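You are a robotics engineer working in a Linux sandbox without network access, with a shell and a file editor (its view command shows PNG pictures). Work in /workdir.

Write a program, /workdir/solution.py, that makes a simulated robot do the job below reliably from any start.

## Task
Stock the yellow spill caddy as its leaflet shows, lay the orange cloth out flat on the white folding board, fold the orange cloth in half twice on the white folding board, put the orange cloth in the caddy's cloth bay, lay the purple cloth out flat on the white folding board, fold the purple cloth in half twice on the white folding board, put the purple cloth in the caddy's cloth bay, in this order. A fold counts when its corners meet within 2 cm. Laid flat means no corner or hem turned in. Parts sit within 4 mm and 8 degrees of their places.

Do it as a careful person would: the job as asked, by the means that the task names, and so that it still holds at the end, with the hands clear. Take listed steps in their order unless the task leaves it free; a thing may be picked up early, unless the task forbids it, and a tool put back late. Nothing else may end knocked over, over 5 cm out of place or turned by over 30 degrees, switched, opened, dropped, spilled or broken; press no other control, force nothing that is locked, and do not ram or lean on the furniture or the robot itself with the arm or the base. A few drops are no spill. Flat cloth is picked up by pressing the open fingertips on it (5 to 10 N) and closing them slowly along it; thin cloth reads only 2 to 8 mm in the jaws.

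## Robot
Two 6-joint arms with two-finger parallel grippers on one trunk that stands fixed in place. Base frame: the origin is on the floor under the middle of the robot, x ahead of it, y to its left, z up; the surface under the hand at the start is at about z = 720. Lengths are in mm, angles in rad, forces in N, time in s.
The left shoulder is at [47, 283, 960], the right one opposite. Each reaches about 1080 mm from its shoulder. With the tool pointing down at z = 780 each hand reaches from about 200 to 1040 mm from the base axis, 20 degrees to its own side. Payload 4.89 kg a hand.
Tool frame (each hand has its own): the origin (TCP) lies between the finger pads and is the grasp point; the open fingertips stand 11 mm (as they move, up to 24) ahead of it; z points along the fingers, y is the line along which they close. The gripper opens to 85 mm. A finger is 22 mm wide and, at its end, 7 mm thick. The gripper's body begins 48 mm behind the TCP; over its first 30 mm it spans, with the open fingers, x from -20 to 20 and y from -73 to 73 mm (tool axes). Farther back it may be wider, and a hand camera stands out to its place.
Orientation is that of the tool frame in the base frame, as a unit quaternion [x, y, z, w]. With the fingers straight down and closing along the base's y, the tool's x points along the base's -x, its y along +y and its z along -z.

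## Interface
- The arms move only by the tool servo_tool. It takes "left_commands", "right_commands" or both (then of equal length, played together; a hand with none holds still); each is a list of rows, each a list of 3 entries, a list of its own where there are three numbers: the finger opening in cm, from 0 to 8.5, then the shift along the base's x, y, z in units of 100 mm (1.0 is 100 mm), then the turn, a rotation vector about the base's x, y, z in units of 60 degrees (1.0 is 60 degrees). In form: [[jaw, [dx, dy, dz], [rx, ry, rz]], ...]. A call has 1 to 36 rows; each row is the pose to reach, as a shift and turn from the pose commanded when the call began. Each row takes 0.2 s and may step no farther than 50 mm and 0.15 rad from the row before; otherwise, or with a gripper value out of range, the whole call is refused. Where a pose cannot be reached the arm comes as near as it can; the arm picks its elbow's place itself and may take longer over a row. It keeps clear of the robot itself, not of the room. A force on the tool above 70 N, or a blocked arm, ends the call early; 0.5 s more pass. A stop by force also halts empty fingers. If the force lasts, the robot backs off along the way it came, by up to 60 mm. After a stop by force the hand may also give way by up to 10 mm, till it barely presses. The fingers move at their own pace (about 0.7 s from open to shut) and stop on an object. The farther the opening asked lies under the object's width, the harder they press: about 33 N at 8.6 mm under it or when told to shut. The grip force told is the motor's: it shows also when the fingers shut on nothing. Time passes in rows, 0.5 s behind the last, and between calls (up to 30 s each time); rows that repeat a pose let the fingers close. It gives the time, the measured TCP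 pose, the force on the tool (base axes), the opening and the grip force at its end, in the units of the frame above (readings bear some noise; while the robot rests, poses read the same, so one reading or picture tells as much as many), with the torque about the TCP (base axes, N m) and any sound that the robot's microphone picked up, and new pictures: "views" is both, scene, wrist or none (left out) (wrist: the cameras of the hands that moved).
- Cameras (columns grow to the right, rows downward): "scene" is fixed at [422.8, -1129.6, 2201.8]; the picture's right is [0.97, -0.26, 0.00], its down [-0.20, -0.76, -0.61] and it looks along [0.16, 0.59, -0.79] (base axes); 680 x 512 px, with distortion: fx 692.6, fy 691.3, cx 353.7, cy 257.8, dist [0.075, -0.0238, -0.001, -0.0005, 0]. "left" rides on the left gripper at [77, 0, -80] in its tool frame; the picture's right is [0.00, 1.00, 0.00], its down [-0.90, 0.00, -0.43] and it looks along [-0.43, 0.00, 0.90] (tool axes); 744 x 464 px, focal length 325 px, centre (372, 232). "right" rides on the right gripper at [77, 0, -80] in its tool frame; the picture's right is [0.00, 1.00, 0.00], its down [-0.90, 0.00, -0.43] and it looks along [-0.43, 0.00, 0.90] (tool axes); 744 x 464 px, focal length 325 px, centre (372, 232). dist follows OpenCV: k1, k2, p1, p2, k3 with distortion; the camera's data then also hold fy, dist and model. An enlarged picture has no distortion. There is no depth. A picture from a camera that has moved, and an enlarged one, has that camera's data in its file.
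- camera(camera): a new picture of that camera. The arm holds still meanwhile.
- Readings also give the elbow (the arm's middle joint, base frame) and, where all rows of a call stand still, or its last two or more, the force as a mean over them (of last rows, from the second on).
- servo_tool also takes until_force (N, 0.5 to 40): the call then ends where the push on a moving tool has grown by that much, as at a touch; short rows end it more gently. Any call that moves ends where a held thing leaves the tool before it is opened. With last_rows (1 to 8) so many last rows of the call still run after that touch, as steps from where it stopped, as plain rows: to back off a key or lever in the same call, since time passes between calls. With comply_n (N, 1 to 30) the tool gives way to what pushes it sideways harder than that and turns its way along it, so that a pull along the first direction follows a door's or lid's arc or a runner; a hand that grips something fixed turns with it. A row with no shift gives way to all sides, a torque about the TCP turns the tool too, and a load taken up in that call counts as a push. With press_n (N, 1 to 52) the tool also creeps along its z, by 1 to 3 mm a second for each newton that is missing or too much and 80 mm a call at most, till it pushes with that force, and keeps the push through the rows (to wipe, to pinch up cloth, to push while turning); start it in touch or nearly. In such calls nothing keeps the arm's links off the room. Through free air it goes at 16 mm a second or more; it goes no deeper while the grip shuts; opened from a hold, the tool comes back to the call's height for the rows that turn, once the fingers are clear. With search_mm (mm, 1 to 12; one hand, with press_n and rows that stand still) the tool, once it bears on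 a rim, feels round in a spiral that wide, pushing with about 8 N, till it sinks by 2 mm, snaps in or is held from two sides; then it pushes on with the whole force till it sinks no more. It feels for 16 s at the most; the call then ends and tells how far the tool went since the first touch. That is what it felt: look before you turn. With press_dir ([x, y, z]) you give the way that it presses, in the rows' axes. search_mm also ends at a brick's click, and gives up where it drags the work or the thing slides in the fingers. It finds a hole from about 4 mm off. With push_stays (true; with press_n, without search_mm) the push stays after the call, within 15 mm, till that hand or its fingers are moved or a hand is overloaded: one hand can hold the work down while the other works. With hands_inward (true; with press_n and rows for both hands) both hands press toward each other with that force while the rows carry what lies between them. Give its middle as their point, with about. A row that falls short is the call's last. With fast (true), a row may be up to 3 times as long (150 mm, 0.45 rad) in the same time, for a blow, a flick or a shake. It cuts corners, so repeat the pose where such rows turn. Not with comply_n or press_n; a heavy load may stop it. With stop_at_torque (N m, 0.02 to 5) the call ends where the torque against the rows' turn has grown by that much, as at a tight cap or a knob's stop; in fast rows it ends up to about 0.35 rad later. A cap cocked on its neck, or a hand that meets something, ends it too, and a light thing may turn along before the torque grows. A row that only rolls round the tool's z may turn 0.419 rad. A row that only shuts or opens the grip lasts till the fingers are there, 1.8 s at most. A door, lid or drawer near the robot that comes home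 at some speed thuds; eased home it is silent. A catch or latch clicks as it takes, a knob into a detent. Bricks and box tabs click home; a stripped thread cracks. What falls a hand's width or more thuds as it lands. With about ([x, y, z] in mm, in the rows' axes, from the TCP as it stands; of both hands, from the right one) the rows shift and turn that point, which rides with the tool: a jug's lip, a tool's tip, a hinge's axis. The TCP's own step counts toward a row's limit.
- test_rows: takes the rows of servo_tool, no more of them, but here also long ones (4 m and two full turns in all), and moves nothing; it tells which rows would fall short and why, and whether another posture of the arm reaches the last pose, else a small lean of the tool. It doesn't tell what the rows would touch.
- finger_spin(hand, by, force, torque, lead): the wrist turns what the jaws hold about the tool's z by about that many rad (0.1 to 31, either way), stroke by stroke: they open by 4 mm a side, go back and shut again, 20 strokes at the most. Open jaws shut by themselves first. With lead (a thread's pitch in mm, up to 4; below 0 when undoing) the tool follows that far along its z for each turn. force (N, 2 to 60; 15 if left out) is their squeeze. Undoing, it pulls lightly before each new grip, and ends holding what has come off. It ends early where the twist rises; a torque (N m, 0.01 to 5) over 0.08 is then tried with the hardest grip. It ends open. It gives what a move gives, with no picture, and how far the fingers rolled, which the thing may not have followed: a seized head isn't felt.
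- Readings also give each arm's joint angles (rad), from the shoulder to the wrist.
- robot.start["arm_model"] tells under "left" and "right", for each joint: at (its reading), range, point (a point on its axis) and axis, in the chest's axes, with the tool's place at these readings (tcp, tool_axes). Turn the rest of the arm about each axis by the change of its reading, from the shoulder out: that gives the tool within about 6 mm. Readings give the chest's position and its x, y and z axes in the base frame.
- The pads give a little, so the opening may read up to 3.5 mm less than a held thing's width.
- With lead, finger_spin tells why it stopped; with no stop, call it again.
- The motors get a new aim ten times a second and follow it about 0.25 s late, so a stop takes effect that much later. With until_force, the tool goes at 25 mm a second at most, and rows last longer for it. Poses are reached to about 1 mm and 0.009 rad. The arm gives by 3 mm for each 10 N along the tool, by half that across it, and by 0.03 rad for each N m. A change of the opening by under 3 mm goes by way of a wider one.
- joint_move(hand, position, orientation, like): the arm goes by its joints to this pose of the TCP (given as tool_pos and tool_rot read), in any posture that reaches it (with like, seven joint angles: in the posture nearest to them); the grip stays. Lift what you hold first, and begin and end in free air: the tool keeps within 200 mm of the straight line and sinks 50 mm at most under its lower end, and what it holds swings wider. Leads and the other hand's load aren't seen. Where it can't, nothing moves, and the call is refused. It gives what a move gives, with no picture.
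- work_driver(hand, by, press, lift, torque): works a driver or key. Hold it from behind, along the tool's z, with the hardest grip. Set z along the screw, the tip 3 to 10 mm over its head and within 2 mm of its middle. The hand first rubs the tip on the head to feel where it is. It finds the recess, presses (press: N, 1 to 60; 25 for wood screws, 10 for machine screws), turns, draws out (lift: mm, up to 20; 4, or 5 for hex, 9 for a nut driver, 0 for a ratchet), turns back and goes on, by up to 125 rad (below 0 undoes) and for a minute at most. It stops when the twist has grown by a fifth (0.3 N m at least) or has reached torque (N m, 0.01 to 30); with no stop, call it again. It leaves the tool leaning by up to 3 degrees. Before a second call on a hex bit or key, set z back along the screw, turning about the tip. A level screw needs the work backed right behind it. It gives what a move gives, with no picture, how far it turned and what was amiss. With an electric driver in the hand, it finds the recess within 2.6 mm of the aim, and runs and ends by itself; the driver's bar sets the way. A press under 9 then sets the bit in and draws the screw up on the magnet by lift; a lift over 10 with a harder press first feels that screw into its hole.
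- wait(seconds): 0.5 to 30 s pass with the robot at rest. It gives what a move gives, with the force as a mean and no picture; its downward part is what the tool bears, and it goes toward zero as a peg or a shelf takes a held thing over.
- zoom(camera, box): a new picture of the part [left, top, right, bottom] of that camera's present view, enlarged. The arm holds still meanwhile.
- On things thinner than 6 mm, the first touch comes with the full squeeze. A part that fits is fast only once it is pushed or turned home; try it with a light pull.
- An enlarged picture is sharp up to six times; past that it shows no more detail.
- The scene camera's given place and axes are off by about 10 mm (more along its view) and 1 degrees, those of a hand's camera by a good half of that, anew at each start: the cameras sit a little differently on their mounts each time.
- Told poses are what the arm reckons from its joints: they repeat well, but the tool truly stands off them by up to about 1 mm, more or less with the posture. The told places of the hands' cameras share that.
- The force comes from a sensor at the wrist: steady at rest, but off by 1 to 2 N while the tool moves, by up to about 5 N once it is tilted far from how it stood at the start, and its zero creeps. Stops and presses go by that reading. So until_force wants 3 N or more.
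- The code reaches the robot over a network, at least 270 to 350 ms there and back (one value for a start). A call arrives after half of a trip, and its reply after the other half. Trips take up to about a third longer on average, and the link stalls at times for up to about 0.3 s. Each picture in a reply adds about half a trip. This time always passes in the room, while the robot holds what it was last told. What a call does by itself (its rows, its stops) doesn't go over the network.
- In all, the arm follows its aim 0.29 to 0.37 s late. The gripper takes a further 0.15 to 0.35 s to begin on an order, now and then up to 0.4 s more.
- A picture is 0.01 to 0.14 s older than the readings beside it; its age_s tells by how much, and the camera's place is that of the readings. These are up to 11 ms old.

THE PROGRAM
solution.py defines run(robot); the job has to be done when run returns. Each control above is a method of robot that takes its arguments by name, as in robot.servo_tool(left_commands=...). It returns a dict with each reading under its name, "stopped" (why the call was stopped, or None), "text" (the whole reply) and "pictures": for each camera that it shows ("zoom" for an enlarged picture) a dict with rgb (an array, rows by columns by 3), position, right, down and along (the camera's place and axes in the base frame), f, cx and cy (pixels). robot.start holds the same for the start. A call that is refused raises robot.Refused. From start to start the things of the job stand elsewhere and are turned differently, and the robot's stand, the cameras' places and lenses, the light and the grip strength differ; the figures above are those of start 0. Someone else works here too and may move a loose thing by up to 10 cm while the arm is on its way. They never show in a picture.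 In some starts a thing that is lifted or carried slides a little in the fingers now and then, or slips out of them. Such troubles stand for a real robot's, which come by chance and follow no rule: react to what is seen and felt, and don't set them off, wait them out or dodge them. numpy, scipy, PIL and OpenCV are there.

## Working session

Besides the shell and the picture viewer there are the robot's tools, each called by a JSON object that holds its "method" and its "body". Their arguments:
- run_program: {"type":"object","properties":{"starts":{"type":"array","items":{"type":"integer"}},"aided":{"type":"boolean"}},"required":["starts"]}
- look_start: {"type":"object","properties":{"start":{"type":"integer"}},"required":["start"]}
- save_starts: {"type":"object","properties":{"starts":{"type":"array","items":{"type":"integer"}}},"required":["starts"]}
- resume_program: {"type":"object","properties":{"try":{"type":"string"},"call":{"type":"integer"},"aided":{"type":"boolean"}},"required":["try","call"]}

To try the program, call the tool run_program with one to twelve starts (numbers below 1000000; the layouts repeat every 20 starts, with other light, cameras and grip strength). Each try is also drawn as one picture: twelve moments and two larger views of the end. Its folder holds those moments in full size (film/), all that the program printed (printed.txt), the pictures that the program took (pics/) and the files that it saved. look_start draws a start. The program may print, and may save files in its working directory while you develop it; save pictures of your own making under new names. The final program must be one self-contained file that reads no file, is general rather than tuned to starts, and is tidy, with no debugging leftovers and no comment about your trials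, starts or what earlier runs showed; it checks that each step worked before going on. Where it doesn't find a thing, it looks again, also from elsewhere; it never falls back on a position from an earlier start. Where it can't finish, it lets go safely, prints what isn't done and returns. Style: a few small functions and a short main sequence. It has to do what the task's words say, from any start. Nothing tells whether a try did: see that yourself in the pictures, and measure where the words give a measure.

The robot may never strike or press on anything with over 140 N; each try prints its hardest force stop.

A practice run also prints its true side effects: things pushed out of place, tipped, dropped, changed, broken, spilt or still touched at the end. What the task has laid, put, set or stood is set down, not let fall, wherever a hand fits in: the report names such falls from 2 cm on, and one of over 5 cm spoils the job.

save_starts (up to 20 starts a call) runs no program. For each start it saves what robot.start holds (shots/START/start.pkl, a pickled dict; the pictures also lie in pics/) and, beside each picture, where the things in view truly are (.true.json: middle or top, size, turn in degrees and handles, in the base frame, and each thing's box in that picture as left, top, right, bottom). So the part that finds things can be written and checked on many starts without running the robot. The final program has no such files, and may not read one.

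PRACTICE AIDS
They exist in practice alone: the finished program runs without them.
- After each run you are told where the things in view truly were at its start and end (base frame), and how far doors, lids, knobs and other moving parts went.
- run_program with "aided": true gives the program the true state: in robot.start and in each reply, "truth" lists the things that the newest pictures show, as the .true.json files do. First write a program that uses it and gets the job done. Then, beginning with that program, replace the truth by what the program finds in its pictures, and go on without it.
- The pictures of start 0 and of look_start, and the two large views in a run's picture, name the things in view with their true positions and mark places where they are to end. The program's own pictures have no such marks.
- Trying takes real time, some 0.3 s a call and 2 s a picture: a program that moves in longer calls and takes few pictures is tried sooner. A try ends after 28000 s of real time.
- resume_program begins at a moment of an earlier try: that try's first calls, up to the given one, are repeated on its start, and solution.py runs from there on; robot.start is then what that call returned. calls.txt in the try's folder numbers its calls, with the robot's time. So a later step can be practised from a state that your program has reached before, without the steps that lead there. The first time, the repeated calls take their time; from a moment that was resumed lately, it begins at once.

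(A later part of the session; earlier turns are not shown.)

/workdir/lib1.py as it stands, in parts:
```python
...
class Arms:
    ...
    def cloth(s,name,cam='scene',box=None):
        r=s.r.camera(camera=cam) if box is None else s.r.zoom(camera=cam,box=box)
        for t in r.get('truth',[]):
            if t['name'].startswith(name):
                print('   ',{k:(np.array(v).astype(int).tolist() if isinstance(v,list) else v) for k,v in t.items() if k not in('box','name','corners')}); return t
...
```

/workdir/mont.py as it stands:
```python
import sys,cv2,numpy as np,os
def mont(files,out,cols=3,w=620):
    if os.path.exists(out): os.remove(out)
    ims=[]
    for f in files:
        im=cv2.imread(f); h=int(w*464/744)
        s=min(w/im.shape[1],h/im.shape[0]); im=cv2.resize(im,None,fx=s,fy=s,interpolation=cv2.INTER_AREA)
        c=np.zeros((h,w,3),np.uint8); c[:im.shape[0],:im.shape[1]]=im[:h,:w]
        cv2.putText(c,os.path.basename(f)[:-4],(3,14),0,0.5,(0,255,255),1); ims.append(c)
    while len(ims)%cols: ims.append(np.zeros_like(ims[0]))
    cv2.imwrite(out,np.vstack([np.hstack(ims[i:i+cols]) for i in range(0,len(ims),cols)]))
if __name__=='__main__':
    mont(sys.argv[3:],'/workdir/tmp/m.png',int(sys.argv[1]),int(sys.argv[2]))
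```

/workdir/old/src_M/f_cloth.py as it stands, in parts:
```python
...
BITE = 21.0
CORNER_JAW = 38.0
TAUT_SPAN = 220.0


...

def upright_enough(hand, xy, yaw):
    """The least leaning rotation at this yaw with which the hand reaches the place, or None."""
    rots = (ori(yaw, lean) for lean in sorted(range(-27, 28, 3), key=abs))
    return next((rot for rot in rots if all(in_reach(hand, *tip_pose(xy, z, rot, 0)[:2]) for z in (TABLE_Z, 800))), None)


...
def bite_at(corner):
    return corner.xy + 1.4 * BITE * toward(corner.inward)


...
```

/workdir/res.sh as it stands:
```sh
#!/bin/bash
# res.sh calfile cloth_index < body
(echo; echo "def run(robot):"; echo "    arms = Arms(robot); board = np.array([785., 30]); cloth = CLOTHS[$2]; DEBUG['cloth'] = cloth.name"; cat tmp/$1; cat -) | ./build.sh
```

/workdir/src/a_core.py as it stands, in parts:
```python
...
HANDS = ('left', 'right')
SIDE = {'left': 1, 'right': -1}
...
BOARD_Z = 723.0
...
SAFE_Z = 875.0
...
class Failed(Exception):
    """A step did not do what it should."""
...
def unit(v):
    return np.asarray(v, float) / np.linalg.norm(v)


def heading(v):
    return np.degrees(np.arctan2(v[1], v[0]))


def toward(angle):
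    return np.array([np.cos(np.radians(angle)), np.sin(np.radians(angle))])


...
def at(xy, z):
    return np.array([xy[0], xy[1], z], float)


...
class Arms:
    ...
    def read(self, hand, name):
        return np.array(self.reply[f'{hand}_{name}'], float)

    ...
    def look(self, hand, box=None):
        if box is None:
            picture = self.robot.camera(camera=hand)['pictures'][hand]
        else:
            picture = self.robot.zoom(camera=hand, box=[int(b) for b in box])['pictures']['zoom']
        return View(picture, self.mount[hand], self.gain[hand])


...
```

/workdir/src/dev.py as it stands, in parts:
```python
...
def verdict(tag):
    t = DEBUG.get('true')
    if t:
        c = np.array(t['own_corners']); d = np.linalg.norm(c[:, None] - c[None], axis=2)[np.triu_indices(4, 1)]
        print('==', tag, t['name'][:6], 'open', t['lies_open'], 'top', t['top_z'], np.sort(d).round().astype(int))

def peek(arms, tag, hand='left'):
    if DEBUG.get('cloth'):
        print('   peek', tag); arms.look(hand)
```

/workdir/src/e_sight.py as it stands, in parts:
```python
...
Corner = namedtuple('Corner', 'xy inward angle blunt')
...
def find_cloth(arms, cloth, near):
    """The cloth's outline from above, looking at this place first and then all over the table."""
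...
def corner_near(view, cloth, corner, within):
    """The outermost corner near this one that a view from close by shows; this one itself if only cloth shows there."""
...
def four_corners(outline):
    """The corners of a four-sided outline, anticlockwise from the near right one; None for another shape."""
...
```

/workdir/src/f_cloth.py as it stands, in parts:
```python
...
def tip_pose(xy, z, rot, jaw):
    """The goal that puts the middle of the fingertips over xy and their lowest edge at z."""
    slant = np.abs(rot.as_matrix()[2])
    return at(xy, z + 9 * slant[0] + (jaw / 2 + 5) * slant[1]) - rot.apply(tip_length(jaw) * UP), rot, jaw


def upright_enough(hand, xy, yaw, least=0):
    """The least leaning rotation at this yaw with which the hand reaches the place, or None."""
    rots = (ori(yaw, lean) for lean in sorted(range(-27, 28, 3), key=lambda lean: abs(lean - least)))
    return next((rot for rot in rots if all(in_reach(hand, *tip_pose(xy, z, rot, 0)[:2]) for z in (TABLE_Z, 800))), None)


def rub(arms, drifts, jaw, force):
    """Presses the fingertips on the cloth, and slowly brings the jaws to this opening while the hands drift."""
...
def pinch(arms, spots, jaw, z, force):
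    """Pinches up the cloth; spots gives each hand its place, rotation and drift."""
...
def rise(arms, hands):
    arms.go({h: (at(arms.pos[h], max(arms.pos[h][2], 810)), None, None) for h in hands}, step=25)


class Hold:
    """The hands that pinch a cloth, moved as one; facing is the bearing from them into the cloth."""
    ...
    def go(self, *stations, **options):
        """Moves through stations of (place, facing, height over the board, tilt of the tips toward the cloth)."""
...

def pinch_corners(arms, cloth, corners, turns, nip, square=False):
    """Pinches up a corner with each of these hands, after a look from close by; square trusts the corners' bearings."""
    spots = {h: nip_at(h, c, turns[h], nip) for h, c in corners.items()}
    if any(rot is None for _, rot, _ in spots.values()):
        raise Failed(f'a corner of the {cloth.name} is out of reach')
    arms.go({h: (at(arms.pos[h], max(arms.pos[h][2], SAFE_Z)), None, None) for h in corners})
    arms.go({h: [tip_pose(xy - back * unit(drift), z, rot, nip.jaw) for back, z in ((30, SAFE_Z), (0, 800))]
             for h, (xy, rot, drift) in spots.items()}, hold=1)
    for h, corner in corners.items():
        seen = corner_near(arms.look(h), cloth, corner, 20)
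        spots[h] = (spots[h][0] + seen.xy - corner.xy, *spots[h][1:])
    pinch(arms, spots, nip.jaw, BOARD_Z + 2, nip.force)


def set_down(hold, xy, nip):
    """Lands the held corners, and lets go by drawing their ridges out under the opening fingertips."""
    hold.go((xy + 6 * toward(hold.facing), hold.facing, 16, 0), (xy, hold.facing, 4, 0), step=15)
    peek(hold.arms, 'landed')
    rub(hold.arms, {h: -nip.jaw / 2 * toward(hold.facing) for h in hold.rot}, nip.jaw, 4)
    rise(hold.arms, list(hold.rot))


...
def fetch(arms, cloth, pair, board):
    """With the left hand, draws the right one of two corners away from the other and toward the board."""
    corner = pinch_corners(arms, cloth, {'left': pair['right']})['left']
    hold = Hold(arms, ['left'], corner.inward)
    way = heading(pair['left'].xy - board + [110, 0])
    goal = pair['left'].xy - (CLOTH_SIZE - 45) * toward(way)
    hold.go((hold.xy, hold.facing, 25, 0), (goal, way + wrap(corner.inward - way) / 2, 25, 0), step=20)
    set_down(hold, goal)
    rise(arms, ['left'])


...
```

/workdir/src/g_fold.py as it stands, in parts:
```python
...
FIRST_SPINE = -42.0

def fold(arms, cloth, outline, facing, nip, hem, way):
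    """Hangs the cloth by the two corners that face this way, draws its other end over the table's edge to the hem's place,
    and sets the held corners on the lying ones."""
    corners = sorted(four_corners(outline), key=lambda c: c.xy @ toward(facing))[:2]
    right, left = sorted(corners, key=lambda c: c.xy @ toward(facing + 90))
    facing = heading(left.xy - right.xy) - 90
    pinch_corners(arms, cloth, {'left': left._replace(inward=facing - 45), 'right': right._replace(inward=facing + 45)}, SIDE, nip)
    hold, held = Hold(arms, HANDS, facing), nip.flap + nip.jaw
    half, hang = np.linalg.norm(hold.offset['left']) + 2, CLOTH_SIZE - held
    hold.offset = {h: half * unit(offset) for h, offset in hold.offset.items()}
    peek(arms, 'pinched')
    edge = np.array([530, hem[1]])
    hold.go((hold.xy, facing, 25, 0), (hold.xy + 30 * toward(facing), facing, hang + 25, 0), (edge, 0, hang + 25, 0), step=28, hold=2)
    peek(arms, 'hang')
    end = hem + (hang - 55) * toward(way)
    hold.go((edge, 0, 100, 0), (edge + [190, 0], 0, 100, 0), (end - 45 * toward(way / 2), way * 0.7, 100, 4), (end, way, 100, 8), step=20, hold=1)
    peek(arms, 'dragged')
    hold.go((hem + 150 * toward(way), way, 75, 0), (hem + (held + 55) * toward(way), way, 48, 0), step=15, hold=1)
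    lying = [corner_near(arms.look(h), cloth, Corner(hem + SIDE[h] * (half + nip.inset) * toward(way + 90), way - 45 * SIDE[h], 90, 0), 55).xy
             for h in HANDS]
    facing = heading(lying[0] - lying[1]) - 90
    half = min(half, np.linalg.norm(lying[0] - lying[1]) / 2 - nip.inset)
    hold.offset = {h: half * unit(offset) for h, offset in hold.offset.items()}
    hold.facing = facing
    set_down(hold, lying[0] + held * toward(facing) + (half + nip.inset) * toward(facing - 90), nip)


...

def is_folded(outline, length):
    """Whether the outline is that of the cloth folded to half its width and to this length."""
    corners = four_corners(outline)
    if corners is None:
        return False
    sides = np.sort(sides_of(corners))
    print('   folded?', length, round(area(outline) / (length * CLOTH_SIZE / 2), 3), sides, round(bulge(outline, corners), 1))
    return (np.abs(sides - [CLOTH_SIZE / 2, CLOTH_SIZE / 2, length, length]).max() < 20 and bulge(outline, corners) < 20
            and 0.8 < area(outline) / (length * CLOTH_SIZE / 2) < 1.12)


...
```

View /workdir/tmp/m.png

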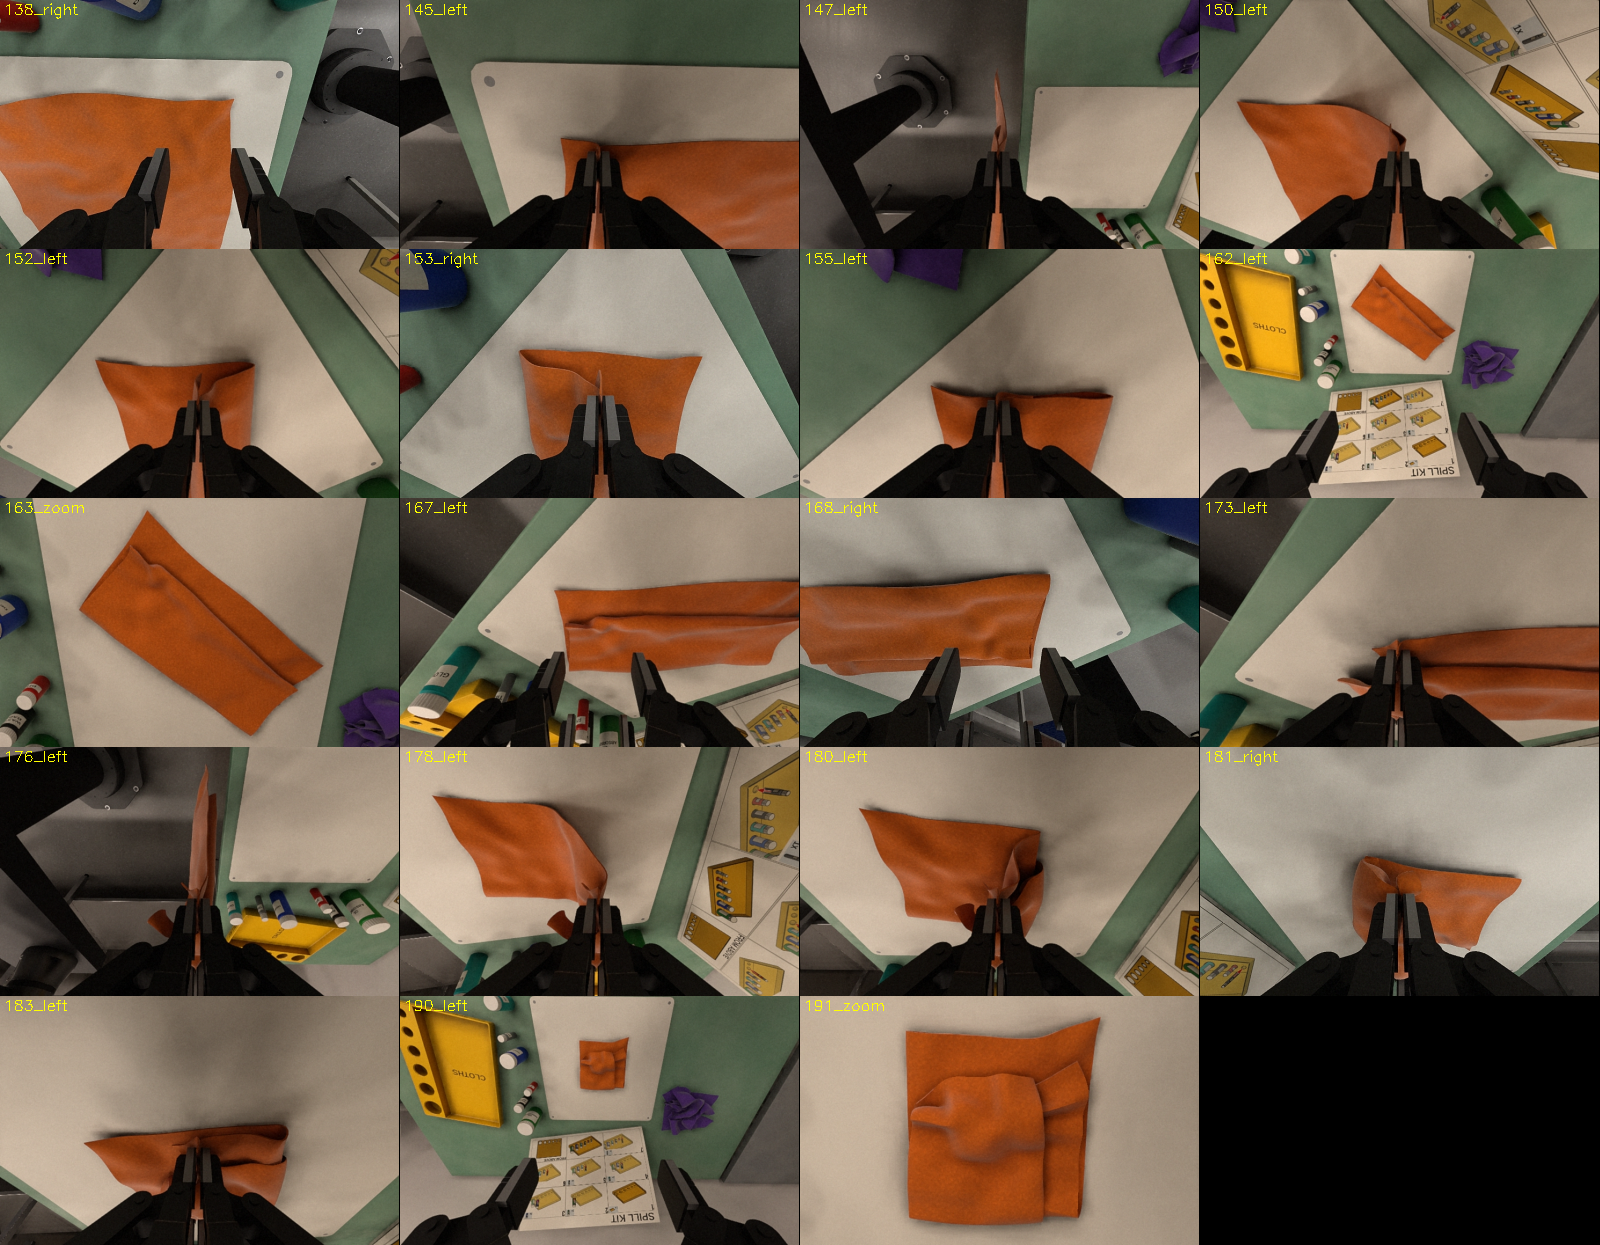

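```bash
cd /workdir && cp -r src old/src_hemnip && python3 - <<'E'
p='src/f_cloth.py'; s=open(p).read()
o=open('old/src_M/f_cloth.py').read()
s=o
s=s.replace('''def upright_enough(hand, xy, yaw):
    """The least leaning rotation at this yaw with which the hand reaches the place, or None."""''','''def upright_enough(hand, xy, yaw, best=0):
    """The rotation at this yaw, leaning as nearly by best as may be, with which the hand reaches the place; or None."""''')
s=s.replace("for lean in sorted(range(-27, 28, 3), key=abs))","for lean in sorted(range(-27, 34, 3), key=lambda lean: abs(lean - best)))")
s=s.replace("TAUT_SPAN = 220.0\n","GATHER = 11.0\nTAUT_SPAN = 220.0\n")
old=s[s.index("def pinch_corners"):s.index("def set_down")]
new='''def pinch_corners(arms, cloth, corners, lean=0):
    """Pinches up a corner with each of these hands, the ridge along its diagonal, after a look from close by."""
    rots = {h: upright_enough(h, bite_at(c), c.inward, lean) for h, c in corners.items()}
    if any(rot is None for rot in rots.values()):
        raise Failed(f'a corner of the {cloth.name} is out of reach')
    arms.go({h: (at(arms.pos[h], max(arms.pos[h][2], SAFE_Z)), None, None) for h in corners})
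    arms.go({h: [tip_pose(c.xy + ahead * toward(c.inward), z, rots[h], CORNER_JAW) for ahead, z in ((-lean, SAFE_Z), (25 - lean, 795))]
             for h, c in corners.items()}, hold=1)
    corners = {h: c._replace(xy=corner_near(arms.look(h), cloth, c, 20).xy) for h, c in corners.items()}
    middle = np.mean([c.xy for c in corners.values()], axis=0)
    drifts = {h: GATHER * unit(middle - c.xy) if len(corners) == 2 else 3 * toward(c.inward) for h, c in corners.items()}
    pinch(arms, {h: (bite_at(c), rots[h], drifts[h]) for h, c in corners.items()}, CORNER_JAW, BOARD_Z + 2, 8)


'''
s=s.replace(old,new)
s=s.replace("""    corner = pinch_corners(arms, cloth, {'left': pair['right']})['left']
""","""    corner = pair['right']
    pinch_corners(arms, cloth, {'left': corner})
""")
open(p,'w').write(s)

p='src/g_fold.py'; s=open(p).read()
old=s[s.index("def fold(arms"):s.index("def is_folded")]
new='''def fold(arms, cloth, outline, facing, lean, hem, way):
    """Hangs the cloth by the two corners that face this way, draws its other end over the table's edge to the hem's place,
    and sets the held corners on the lying ones."""
    corners = sorted(four_corners(outline), key=lambda c: c.xy @ toward(facing))[:2]
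    right, left = sorted(corners, key=lambda c: c.xy @ toward(facing + 90))
    facing, width = heading(left.xy - right.xy) - 90, np.linalg.norm(left.xy - right.xy)
    pinch_corners(arms, cloth, {'left': left._replace(inward=facing - 45), 'right': right._replace(inward=facing + 45)}, lean)
    hold = Hold(arms, HANDS, facing)
    peek(arms, 'pinched')
    edge = np.array([530, hem[1]])
    hold.go((hold.xy, facing, 25, 0), (hold.xy + 30 * toward(facing), facing, 275, 0), (edge, 0, 275, 0), step=28, hold=2)
    peek(arms, 'hang')
    end = hem + 190 * toward(way)
    hold.go((edge, 0, 110, 0), (edge + [200, 0], 0, 110, 0), (end - 45 * toward(way / 2), way * 0.7, 110, 4), (end, way, 110, 8), step=20, hold=1)
    peek(arms, 'dragged')
    hold.go((hem + 150 * toward(way), way, 90, 0), (hem + 85 * toward(way), way, 60, 0), step=15, hold=1)
    lying = [corner_near(arms.look(h), cloth, Corner(hem + SIDE[h] * width / 2 * toward(way + 90), way - 45 * SIDE[h], 90, 0), 55).xy
             for h in HANDS]
    facing = heading(lying[0] - lying[1]) - 90
    target = (np.mean(lying, axis=0) if lean == 0 else lying[0] + width / 2 * toward(facing - 90)) + (BITE + 1) * toward(facing)
    hold.go((target + 8 * toward(facing), facing, 22, 0), (target, facing, 6, 0), step=15)
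    peek(arms, 'landed')
    rub(arms, {h: GATHER * toward(facing + 90 * SIDE[h]) for h in HANDS}, CORNER_JAW + 4, 3)
    rise(arms, HANDS)


def fold_once(arms, cloth, outline, board):
    """Leaves the strip aslant, so that both hands can reach its end."""
    fold(arms, cloth, outline, 0, 0, board + [-28, 15] - 70 * toward(FIRST_SPINE), FIRST_SPINE)


def fold_again(arms, cloth, outline, board):
    fold(arms, cloth, outline, FIRST_SPINE + 90, 30, board - [90, 30], 0)


'''
s=s.replace(old,new); open(p,'w').write(s)
E
./res.sh cal0.txt 0 <<'E'
    o = find_cloth(arms, cloth, board); verdict('flat')
    fold_once(arms, cloth, o, board)
    o = find_cloth(arms, cloth, board); verdict('once'); is_folded(o, 280)
    fold_again(arms, cloth, o, board)
    o = find_cloth(arms, cloth, board); verdict('twice'); is_folded(o, 140)
E
python3 smoke.py
cat > short.sh <<'E'
#!/bin/bash
# short.sh [rundir]: the log without the routine lines
d=${1:-$(ls -d /workdir/runs/* | tail -1)}; grep -v "moved\|press\|rubbed" $d/log.txt | sed 's/F\[[^]]*\]//g; s/  */ /g; s/ d \[.*//' | cut -c1-140
E
chmod +x short.sh
```

```text
smoke ok 72 []
```

{"method": "resume_program", "body": {"try": "runs/044_start0", "call": 104, "aided": true}}

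```text
start 0: the program crashed; ended at 237 s after 19 calls; force stops 0; side effects: sk orange is still touched; picture: runs/055_start0/film.png
truly, at the start (base frame, mm): spill caddy middle [798.0, -406.0, 735.0], turned -102.0 degrees; granule shaker middle [936.0, -196.0, 772.0], turned -97.0 degrees; degreaser bottle middle [741.0, -199.0, 767.0], turned -84.0 degrees; glove tube middle [620.0, -204.0, 762.0], turned -105.0 degrees; waste bag tube middle [879.0, -211.0, 762.0], turned -90.0 degrees; test strip tube middle [834.0, -180.0, 755.0], turned -93.0 degrees; bag tie tube middle [692.0, -209.0, 757.0], turned -108.0 degrees; orange cloth middle [704.0, 321.0, 736.0], its own corners [[745.0, 402.0, 721.0], [621.0, 398.0, 721.0], [648.0, 230.0, 724.0], [787.0, 245.0, 747.0]], 34% lying open; white folding board top [785.0, 30.0, 723.0], turned -90.0 degrees; caddy's cloth bay top [805.0, -376.0, 724.0], turned -102.0 degrees; purple cloth middle [919.0, 318.0, 733.0], its own corners [[958.0, 425.0, 732.0], [866.0, 414.0, 721.0], [864.0, 229.0, 721.0], [1009.0, 255.0, 721.0]], 34% lying open
truly, at the end (base frame, mm): spill caddy middle [798.0, -406.0, 735.0], turned -102.0 degrees; granule shaker middle [936.0, -196.0, 772.0], turned -97.0 degrees; degreaser bottle middle [741.0, -199.0, 767.0], turned -84.0 degrees; glove tube middle [620.0, -204.0, 762.0], turned -105.0 degrees; waste bag tube middle [879.0, -211.0, 762.0], turned -90.0 degrees; test strip tube middle [834.0, -180.0, 755.0], turned -93.0 degrees; bag tie tube middle [692.0, -209.0, 757.0], turned -108.0 degrees; orange cloth middle [776.0, 6.0, 743.0], its own corners [[752.0, 161.0, 725.0], [830.0, 141.0, 797.0], [669.0, -41.0, 801.0], [650.0, -97.0, 728.0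]], 52% lying open; white folding board top [785.0, 30.0, 723.0], turned -90.0 degrees; caddy's cloth bay top [805.0, -376.0, 724.0], turned -102.0 degrees; purple cloth middle [919.0, 318.0, 733.0], its own corners [[958.0, 425.0, 732.0], [866.0, 414.0, 721.0], [864.0, 229.0, 721.0], [1009.0, 255.0, 721.0]], 34% lying open; spill kit leaflet middle [1116.0, -14.0, 853.0], turned -81.0 degrees
Traceback (most recent call last):
  File "solution.py", line 1312, in run
    fold_once(arms, cloth, o, board)
    ~~~~~~~~~^^^^^^^^^^^^^^^^^^^^^^^
  File "solution.py", line 1189, in fold_once
    fold(arms, cloth, outline, 0, 0, board + [-28, 15] - 70 * toward(FIRST_SPINE), FIRST_SPINE)
    ~~~~^^^^^^^^^^^^^^^^^^^^^^^^^^^^^^^^^^^^^^^^^^^^^^^^^^^^^^^^^^^^^^^^^^^^^^^^^^^^^^^^^^^^^^^
  File "solution.py", line 1177, in fold
    lying = [corner_near(arms.look(h), cloth, Corner(hem + SIDE[h] * width / 2 * toward(way + 90), way - 45 * SIDE[h], 90, 0), 55).xy
             ~~~~~~~~~~~^^^^^^^^^^^^^^^^^^^^^^^^^^^^^^^^^^^^^^^^^^^^^^^^^^^^^^^^^^^^^^^^^^^^^^^^^^^^^^^^^^^^^^^^^^^^^^^^^^^^^^^^^^
  File "solution.py", line 891, in corner_near
    raise Failed(f'the {cloth.name} is not where it should be')
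<run_path>.Failed: the orange cloth is not where it should be
```

```bash
cd /workdir; ./short.sh; d=$(ls -d runs/* | tail -1); python3 mont.py 4 400 $(ls $d/pics/*.png | grep -v 000_ | tail -20 | awk 'NR!=1 && NR!=2 && NR!=9 && NR!=19')
```

```text
 true [[928, 171, 732], [653, 161, 726], [658, -116, 729], [930, -106, 724]] open 0.99 top 734.0
== flat orange open 0.99 top 734.0 [272 275 277 277 385 394]
 close look [655.4 162.5] [(([654.2, 158.9]), -48, 86, (0.7))]
 close look [ 659.7 -114.3] [(([ 660.5, -113.3]), 48, 92, (0.8))]
 pinched t=218.7 l [675 127 749] w1.9 g30; r [681 -82 749] w2.4 g32; 
 peek pinched
 true [[912, 178, 726], [651, 142, 737], [658, -104, 743], [917, -105, 724]] open 0.86 top 748.0
 peek hang
 true [[514, 233, 774], [505, 212, 1010], [508, -34, 1016], [530, -39, 778]] open 0.2 top 1016.0
 peek dragged
 true [[763, 156, 725], [906, 72, 844], [744, -110, 849], [645, -98, 728]] open 0.64 top 851.0
 true [[752, 161, 725], [830, 141, 797], [669, -41, 801], [650, -97, 728]] open 0.52 top 801.0
 close look [797.6 194.7] []
```

View /workdir/tmp/m.png

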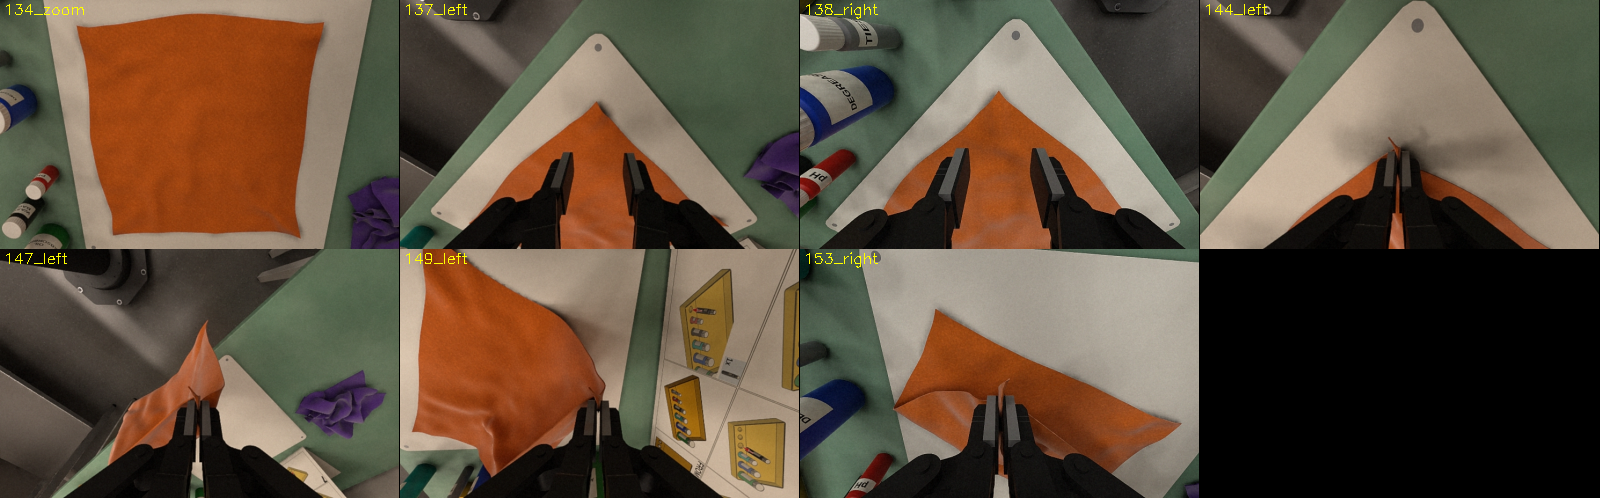

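```bash
cd /workdir; ls; wc -l src/*.py; cat src/a_core.py
```

```text
__pycache__
build.sh
last.sh
lastlog.sh
lib0.py
lib1.py
mont.py
mounts.py
off.py
old
pics
res.sh
runs
short.sh
shots
smoke.py
solution.py
src
start0
tmp
  251 src/a_core.py
   67 src/b_calib.py
  208 src/c_parts.py
  284 src/d_stock.py
   36 src/dev.py
  110 src/e_sight.py
  233 src/f_cloth.py
  116 src/g_fold.py
 1305 total
"""Stock the spill caddy, then flatten, fold and stow the orange and the purple cloth.

Lengths are in mm and angles in degrees, in the robot's base frame.
"""
from collections import namedtuple
from itertools import combinations, permutations, product

import cv2
import numpy as np
from scipy.ndimage import gaussian_filter1d, minimum_filter1d
from scipy.optimize import least_squares
from scipy.spatial.transform import Rotation as Rot

HANDS = ('left', 'right')
SIDE = {'left': 1, 'right': -1}
SHOULDER = {hand: np.array([60.0, 420 * SIDE[hand], 960]) for hand in HANDS}
TABLE_Z = 720.0
BOARD_Z = 723.0
BOARD_SIZE = 360.0
DOT_RADIUS = 237.5
SAFE_Z = 875.0
UP = np.array([0.0, 0.0, 1.0])
CAMERA_AT = np.array([77.0, 0.0, -80.0])
CAMERA_ALONG = np.array([-0.43, 0.0, 0.903])


class Failed(Exception):
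    """A step did not do what it should."""


# ---------------------------------------------------------------- geometry

def unit(v):
    return np.asarray(v, float) / np.linalg.norm(v)


def heading(v):
    return np.degrees(np.arctan2(v[1], v[0]))


def toward(angle):
    return np.array([np.cos(np.radians(angle)), np.sin(np.radians(angle))])


def wrap(angle, period=360):
    return (angle + period / 2) % period - period / 2


def ramp(value, zero, one):
    return np.clip((value - zero) / (one - zero), 0, 1)


def at(xy, z):
    return np.array([xy[0], xy[1], z], float)


def spin(angle):
    return Rot.from_euler('z', angle, degrees=True)


def ori(yaw=0.0, lean=0.0):
    """Fingers down, the camera behind them as seen along yaw, the tips leaning ahead by lean."""
    return spin(yaw) * Rot.from_euler('y', 180 - lean, degrees=True)


def tip_length(jaw):
    """How far the fingertips stand ahead of the TCP at this opening."""
    return float(np.interp(jaw, [10, 25, 40, 60, 72, 85], [24, 23.7, 22.3, 18.5, 15.2, 10.7]))


def posture(hand, pos, rot):
    """How far the arm is stretched at this pose, and how far its last joint is rolled."""
    axis = rot.apply(UP)
    wrist = np.asarray(pos) - 242 * axis - SHOULDER[hand]
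    offset = np.degrees(np.arcsin(min(1, 134 / np.linalg.norm(wrist[:2]))))
    out = at(toward(heading(wrist) + SIDE[hand] * offset), 0)
    link = unit(np.cross(axis, np.cross(UP, out)))
    end = wrist - 100 * link
    return np.hypot(end @ out, end[2]), heading(-rot.inv().apply(link))


def in_reach(hand, pos, rot):
    stretch, roll = posture(hand, pos, rot)
    return stretch < 803 and abs(roll) < 171


def drawn_in(hand, pos, rot):
    """This position, or the nearest one toward the shoulder that does not overstretch the arm."""
    inward = at(unit(SHOULDER[hand][:2] - pos[:2]), 0)
    return next(p for p in pos + np.arange(0, 600, 3)[:, None] * inward if posture(hand, p, rot)[0] < 806)


def turn_of(hand, pos, rot):
    """The tool's swing from straight down and its yaw, counted so that it never passes the wrist's stop."""
    swing = Rot.align_vectors([rot.apply(UP)], [-UP])[0]
    pan = heading(pos - SHOULDER[hand]) + 10 * SIDE[hand]
    yaw = pan + wrap(heading((swing.inv() * rot).apply([-1, 0, 0])) - pan)
    return np.r_[swing.as_rotvec(degrees=True)[:2], yaw]


# ---------------------------------------------------------------- pictures

class View:
    """A hand camera's picture, with its mount error and colour cast taken out."""

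    def __init__(self, picture, mount=np.zeros(6), gain=np.ones(3)):
        told = np.array([picture['right'], picture['down'], picture['along']], float).T
        self.picture = picture
        self.centre = np.asarray(picture['position']) + told @ mount[:3]
        self.axes = told @ Rot.from_rotvec(mount[3:], degrees=True).as_matrix()
        self.lens = np.array([[picture['f'], 0, picture['cx'] - 0.5],
                              [0, picture['f'], picture['cy'] - 0.5], [0, 0, 1]])
        self.gain = gain

    def pixel(self, points):
        p = (np.asarray(points, float) - self.centre) @ self.axes @ self.lens.T
        return p[..., :2] / np.maximum(p[..., 2:], 1e-6)

    def point(self, pixels, z):
        """Where the rays through these pixels meet the level z."""
        pixels = np.asarray(pixels, float)
        rays = np.insert(pixels, 2, 1, axis=-1) @ np.linalg.inv(self.lens).T @ self.axes.T
        return self.centre + rays * (z - self.centre[2]) / rays[..., 2:]

    def shows(self, pixels):
        """Which pixels of a whole picture are inside it and clear of the open fingers."""
        col, row = np.abs(pixels[..., 0] - 372), pixels[..., 1]
        return (col < 370) & (row > 1) & (row < np.where(col > 75, 265 + np.maximum(col - 190, 0) * 0.5, 430))

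    def sample(self, points):
        """Colours (0 to 1, the board near 0.8) at a grid of points; black outside the picture."""
        px = self.pixel(points).astype(np.float32)
        rgb = cv2.remap(self.picture['rgb'].astype(np.float32), px[..., 0], px[..., 1], cv2.INTER_LINEAR)
        return rgb * (self.gain / 255).astype(np.float32)


class Plan:
    """A view redrawn from straight above on the level z; columns run along x, rows along y."""

    def __init__(self, view, centre, half, z, scale=1.0):
        self.scale = scale
        self.origin = np.asarray(centre[:2], float) - half
        steps = np.arange(0, 2 * half, scale)
        x, y = np.meshgrid(self.origin[0] + steps, self.origin[1] + steps)
        self.rgb = view.sample(np.dstack([x, y, np.full_like(x, z)]))

    def xy(self, pixels):
        return self.origin + np.asarray(pixels, float) * self.scale

    def px(self, xy):
        return (np.asarray(xy, float)[..., :2] - self.origin) / self.scale


def disc(radius):
    size = 2 * int(round(radius)) + 1
    return cv2.getStructuringElement(cv2.MORPH_ELLIPSE, (size, size))


def outlines(mask):
    """Outer contours of a mask, the largest first."""
    found = cv2.findContours(mask.astype(np.uint8), cv2.RETR_EXTERNAL, cv2.CHAIN_APPROX_NONE)[0]
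    return [c[:, 0] for c in sorted(found, key=cv2.contourArea, reverse=True)]


# ---------------------------------------------------------------- arms

class Arms:
    """Moves the hands to absolute poses and keeps the newest readings."""

    def __init__(self, robot):
        self.robot = robot
        self.note(robot.start)
        self.jaw = {h: 0.0 if self.read(h, 'finger_force') > 8 else min(85.0, self.width(h)) for h in HANDS}
        self.mount = {h: np.zeros(6) for h in HANDS}
        self.gain = {h: np.ones(3) for h in HANDS}

    def note(self, reply):
        self.reply = reply
        self.pos = {h: self.read(h, 'tool_pos') for h in HANDS}
        self.rot = {h: Rot.from_quat(self.read(h, 'tool_rot')) for h in HANDS}

    def read(self, hand, name):
        return np.array(self.reply[f'{hand}_{name}'], float)

    def width(self, hand):
        return float(self.read(hand, 'grip_width'))

    def play(self, paths, **options):
        """Plays one list of (position, rotation, opening) a hand; tells whether a touch ended it."""
        for first in range(0, len(next(iter(paths.values()))), 36):
            rows = {h: path[first:first + 36] for h, path in paths.items()}
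            commands = {f'{h}_commands': [[jaw / 10, ((pos - self.pos[h]) / 100).tolist(),
                                           ((rot * self.rot[h].inv()).as_rotvec(degrees=True) / 60).tolist()]
                                          for pos, rot, jaw in rows[h]] for h in rows}
            self.note(self.robot.servo_tool(**commands, **options))
            self.jaw.update({h: rows[h][-1][2] for h in rows})
            if 'out of reach' in self.reply['text']:
                raise Failed('a pose was out of reach')
            if self.reply['stopped']:
                if 'until_force' in options or 'search_mm' in options:
                    return True
                raise Failed(f"a move was stopped ({self.reply['stopped']})")
        return False

    def go(self, goals, step=40, hold=0, **options):
        """Moves through the goals: one (position, rotation, opening) a hand, or a list; None keeps."""
        goals = {h: g if isinstance(g, list) else [g] for h, g in goals.items()}
        paths = {h: [(self.pos[h], self.rot[h], self.jaw[h])] for h in goals}
        for leg in zip(*goals.values()):
            starts, changes, jaws = {}, {}, {}
            for h, goal in zip(goals, leg):
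                pos, rot, jaws[h] = (old if new is None else new for old, new in zip(paths[h][-1], goal))
                starts[h] = np.r_[paths[h][-1][0], turn_of(h, *paths[h][-1][:2])]
                changes[h] = np.r_[pos, turn_of(h, np.asarray(pos), rot)] - starts[h]
            count = 1 + int(max(max(np.linalg.norm(c[:3]) / step, np.linalg.norm(c[3:]) / 7) for c in changes.values()))
            for h in goals:
                for state in starts[h] + np.arange(1, count + 1)[:, None] / count * changes[h]:
                    rot = Rot.from_rotvec([*state[3:5], 0], degrees=True) * ori(state[5])
                    paths[h].append((drawn_in(h, state[:3], rot), rot, jaws[h]))
        return self.play({h: path[1:] + path[-1:] * hold for h, path in paths.items()}, **options)

    def look(self, hand, box=None):
        if box is None:
            picture = self.robot.camera(camera=hand)['pictures'][hand]
        else:
            picture = self.robot.zoom(camera=hand, box=[int(b) for b in box])['pictures']['zoom']
        return View(picture, self.mount[hand], self.gain[hand])


def look_at(arms, hand, target, distance, yaw, lean, sight=CAMERA_ALONG):
    """Takes a picture with the target on this line of sight, leaning more if need be; an empty hand opens for it."""
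    for more in range(0, 40, 4):
        rot = ori(yaw, lean + more)
        pos = np.asarray(target) - rot.apply(CAMERA_AT + distance * sight)
        if in_reach(hand, pos, rot):
            break
    arms.go({hand: (at(pos, max(pos[2], SAFE_Z)), rot, 85 if arms.jaw[hand] else 0)}, hold=1)
    return arms.look(hand)


def park(arms, *hands):
    """Takes the hands straight up and then out of the way."""
    arms.go({h: [(at(arms.pos[h], max(arms.pos[h][2], SAFE_Z + 20)), None, None),
                 ([600, 400 * SIDE[h], 980], ori(), 85)] for h in hands})


def make_way(arms, hand):
    """Parks the other hand, unless it is out of this one's way already."""
    other = HANDS[hand == 'left']
    if arms.pos[other][1] * SIDE[other] < 380 or arms.pos[other][0] > 620:
        park(arms, other)
```

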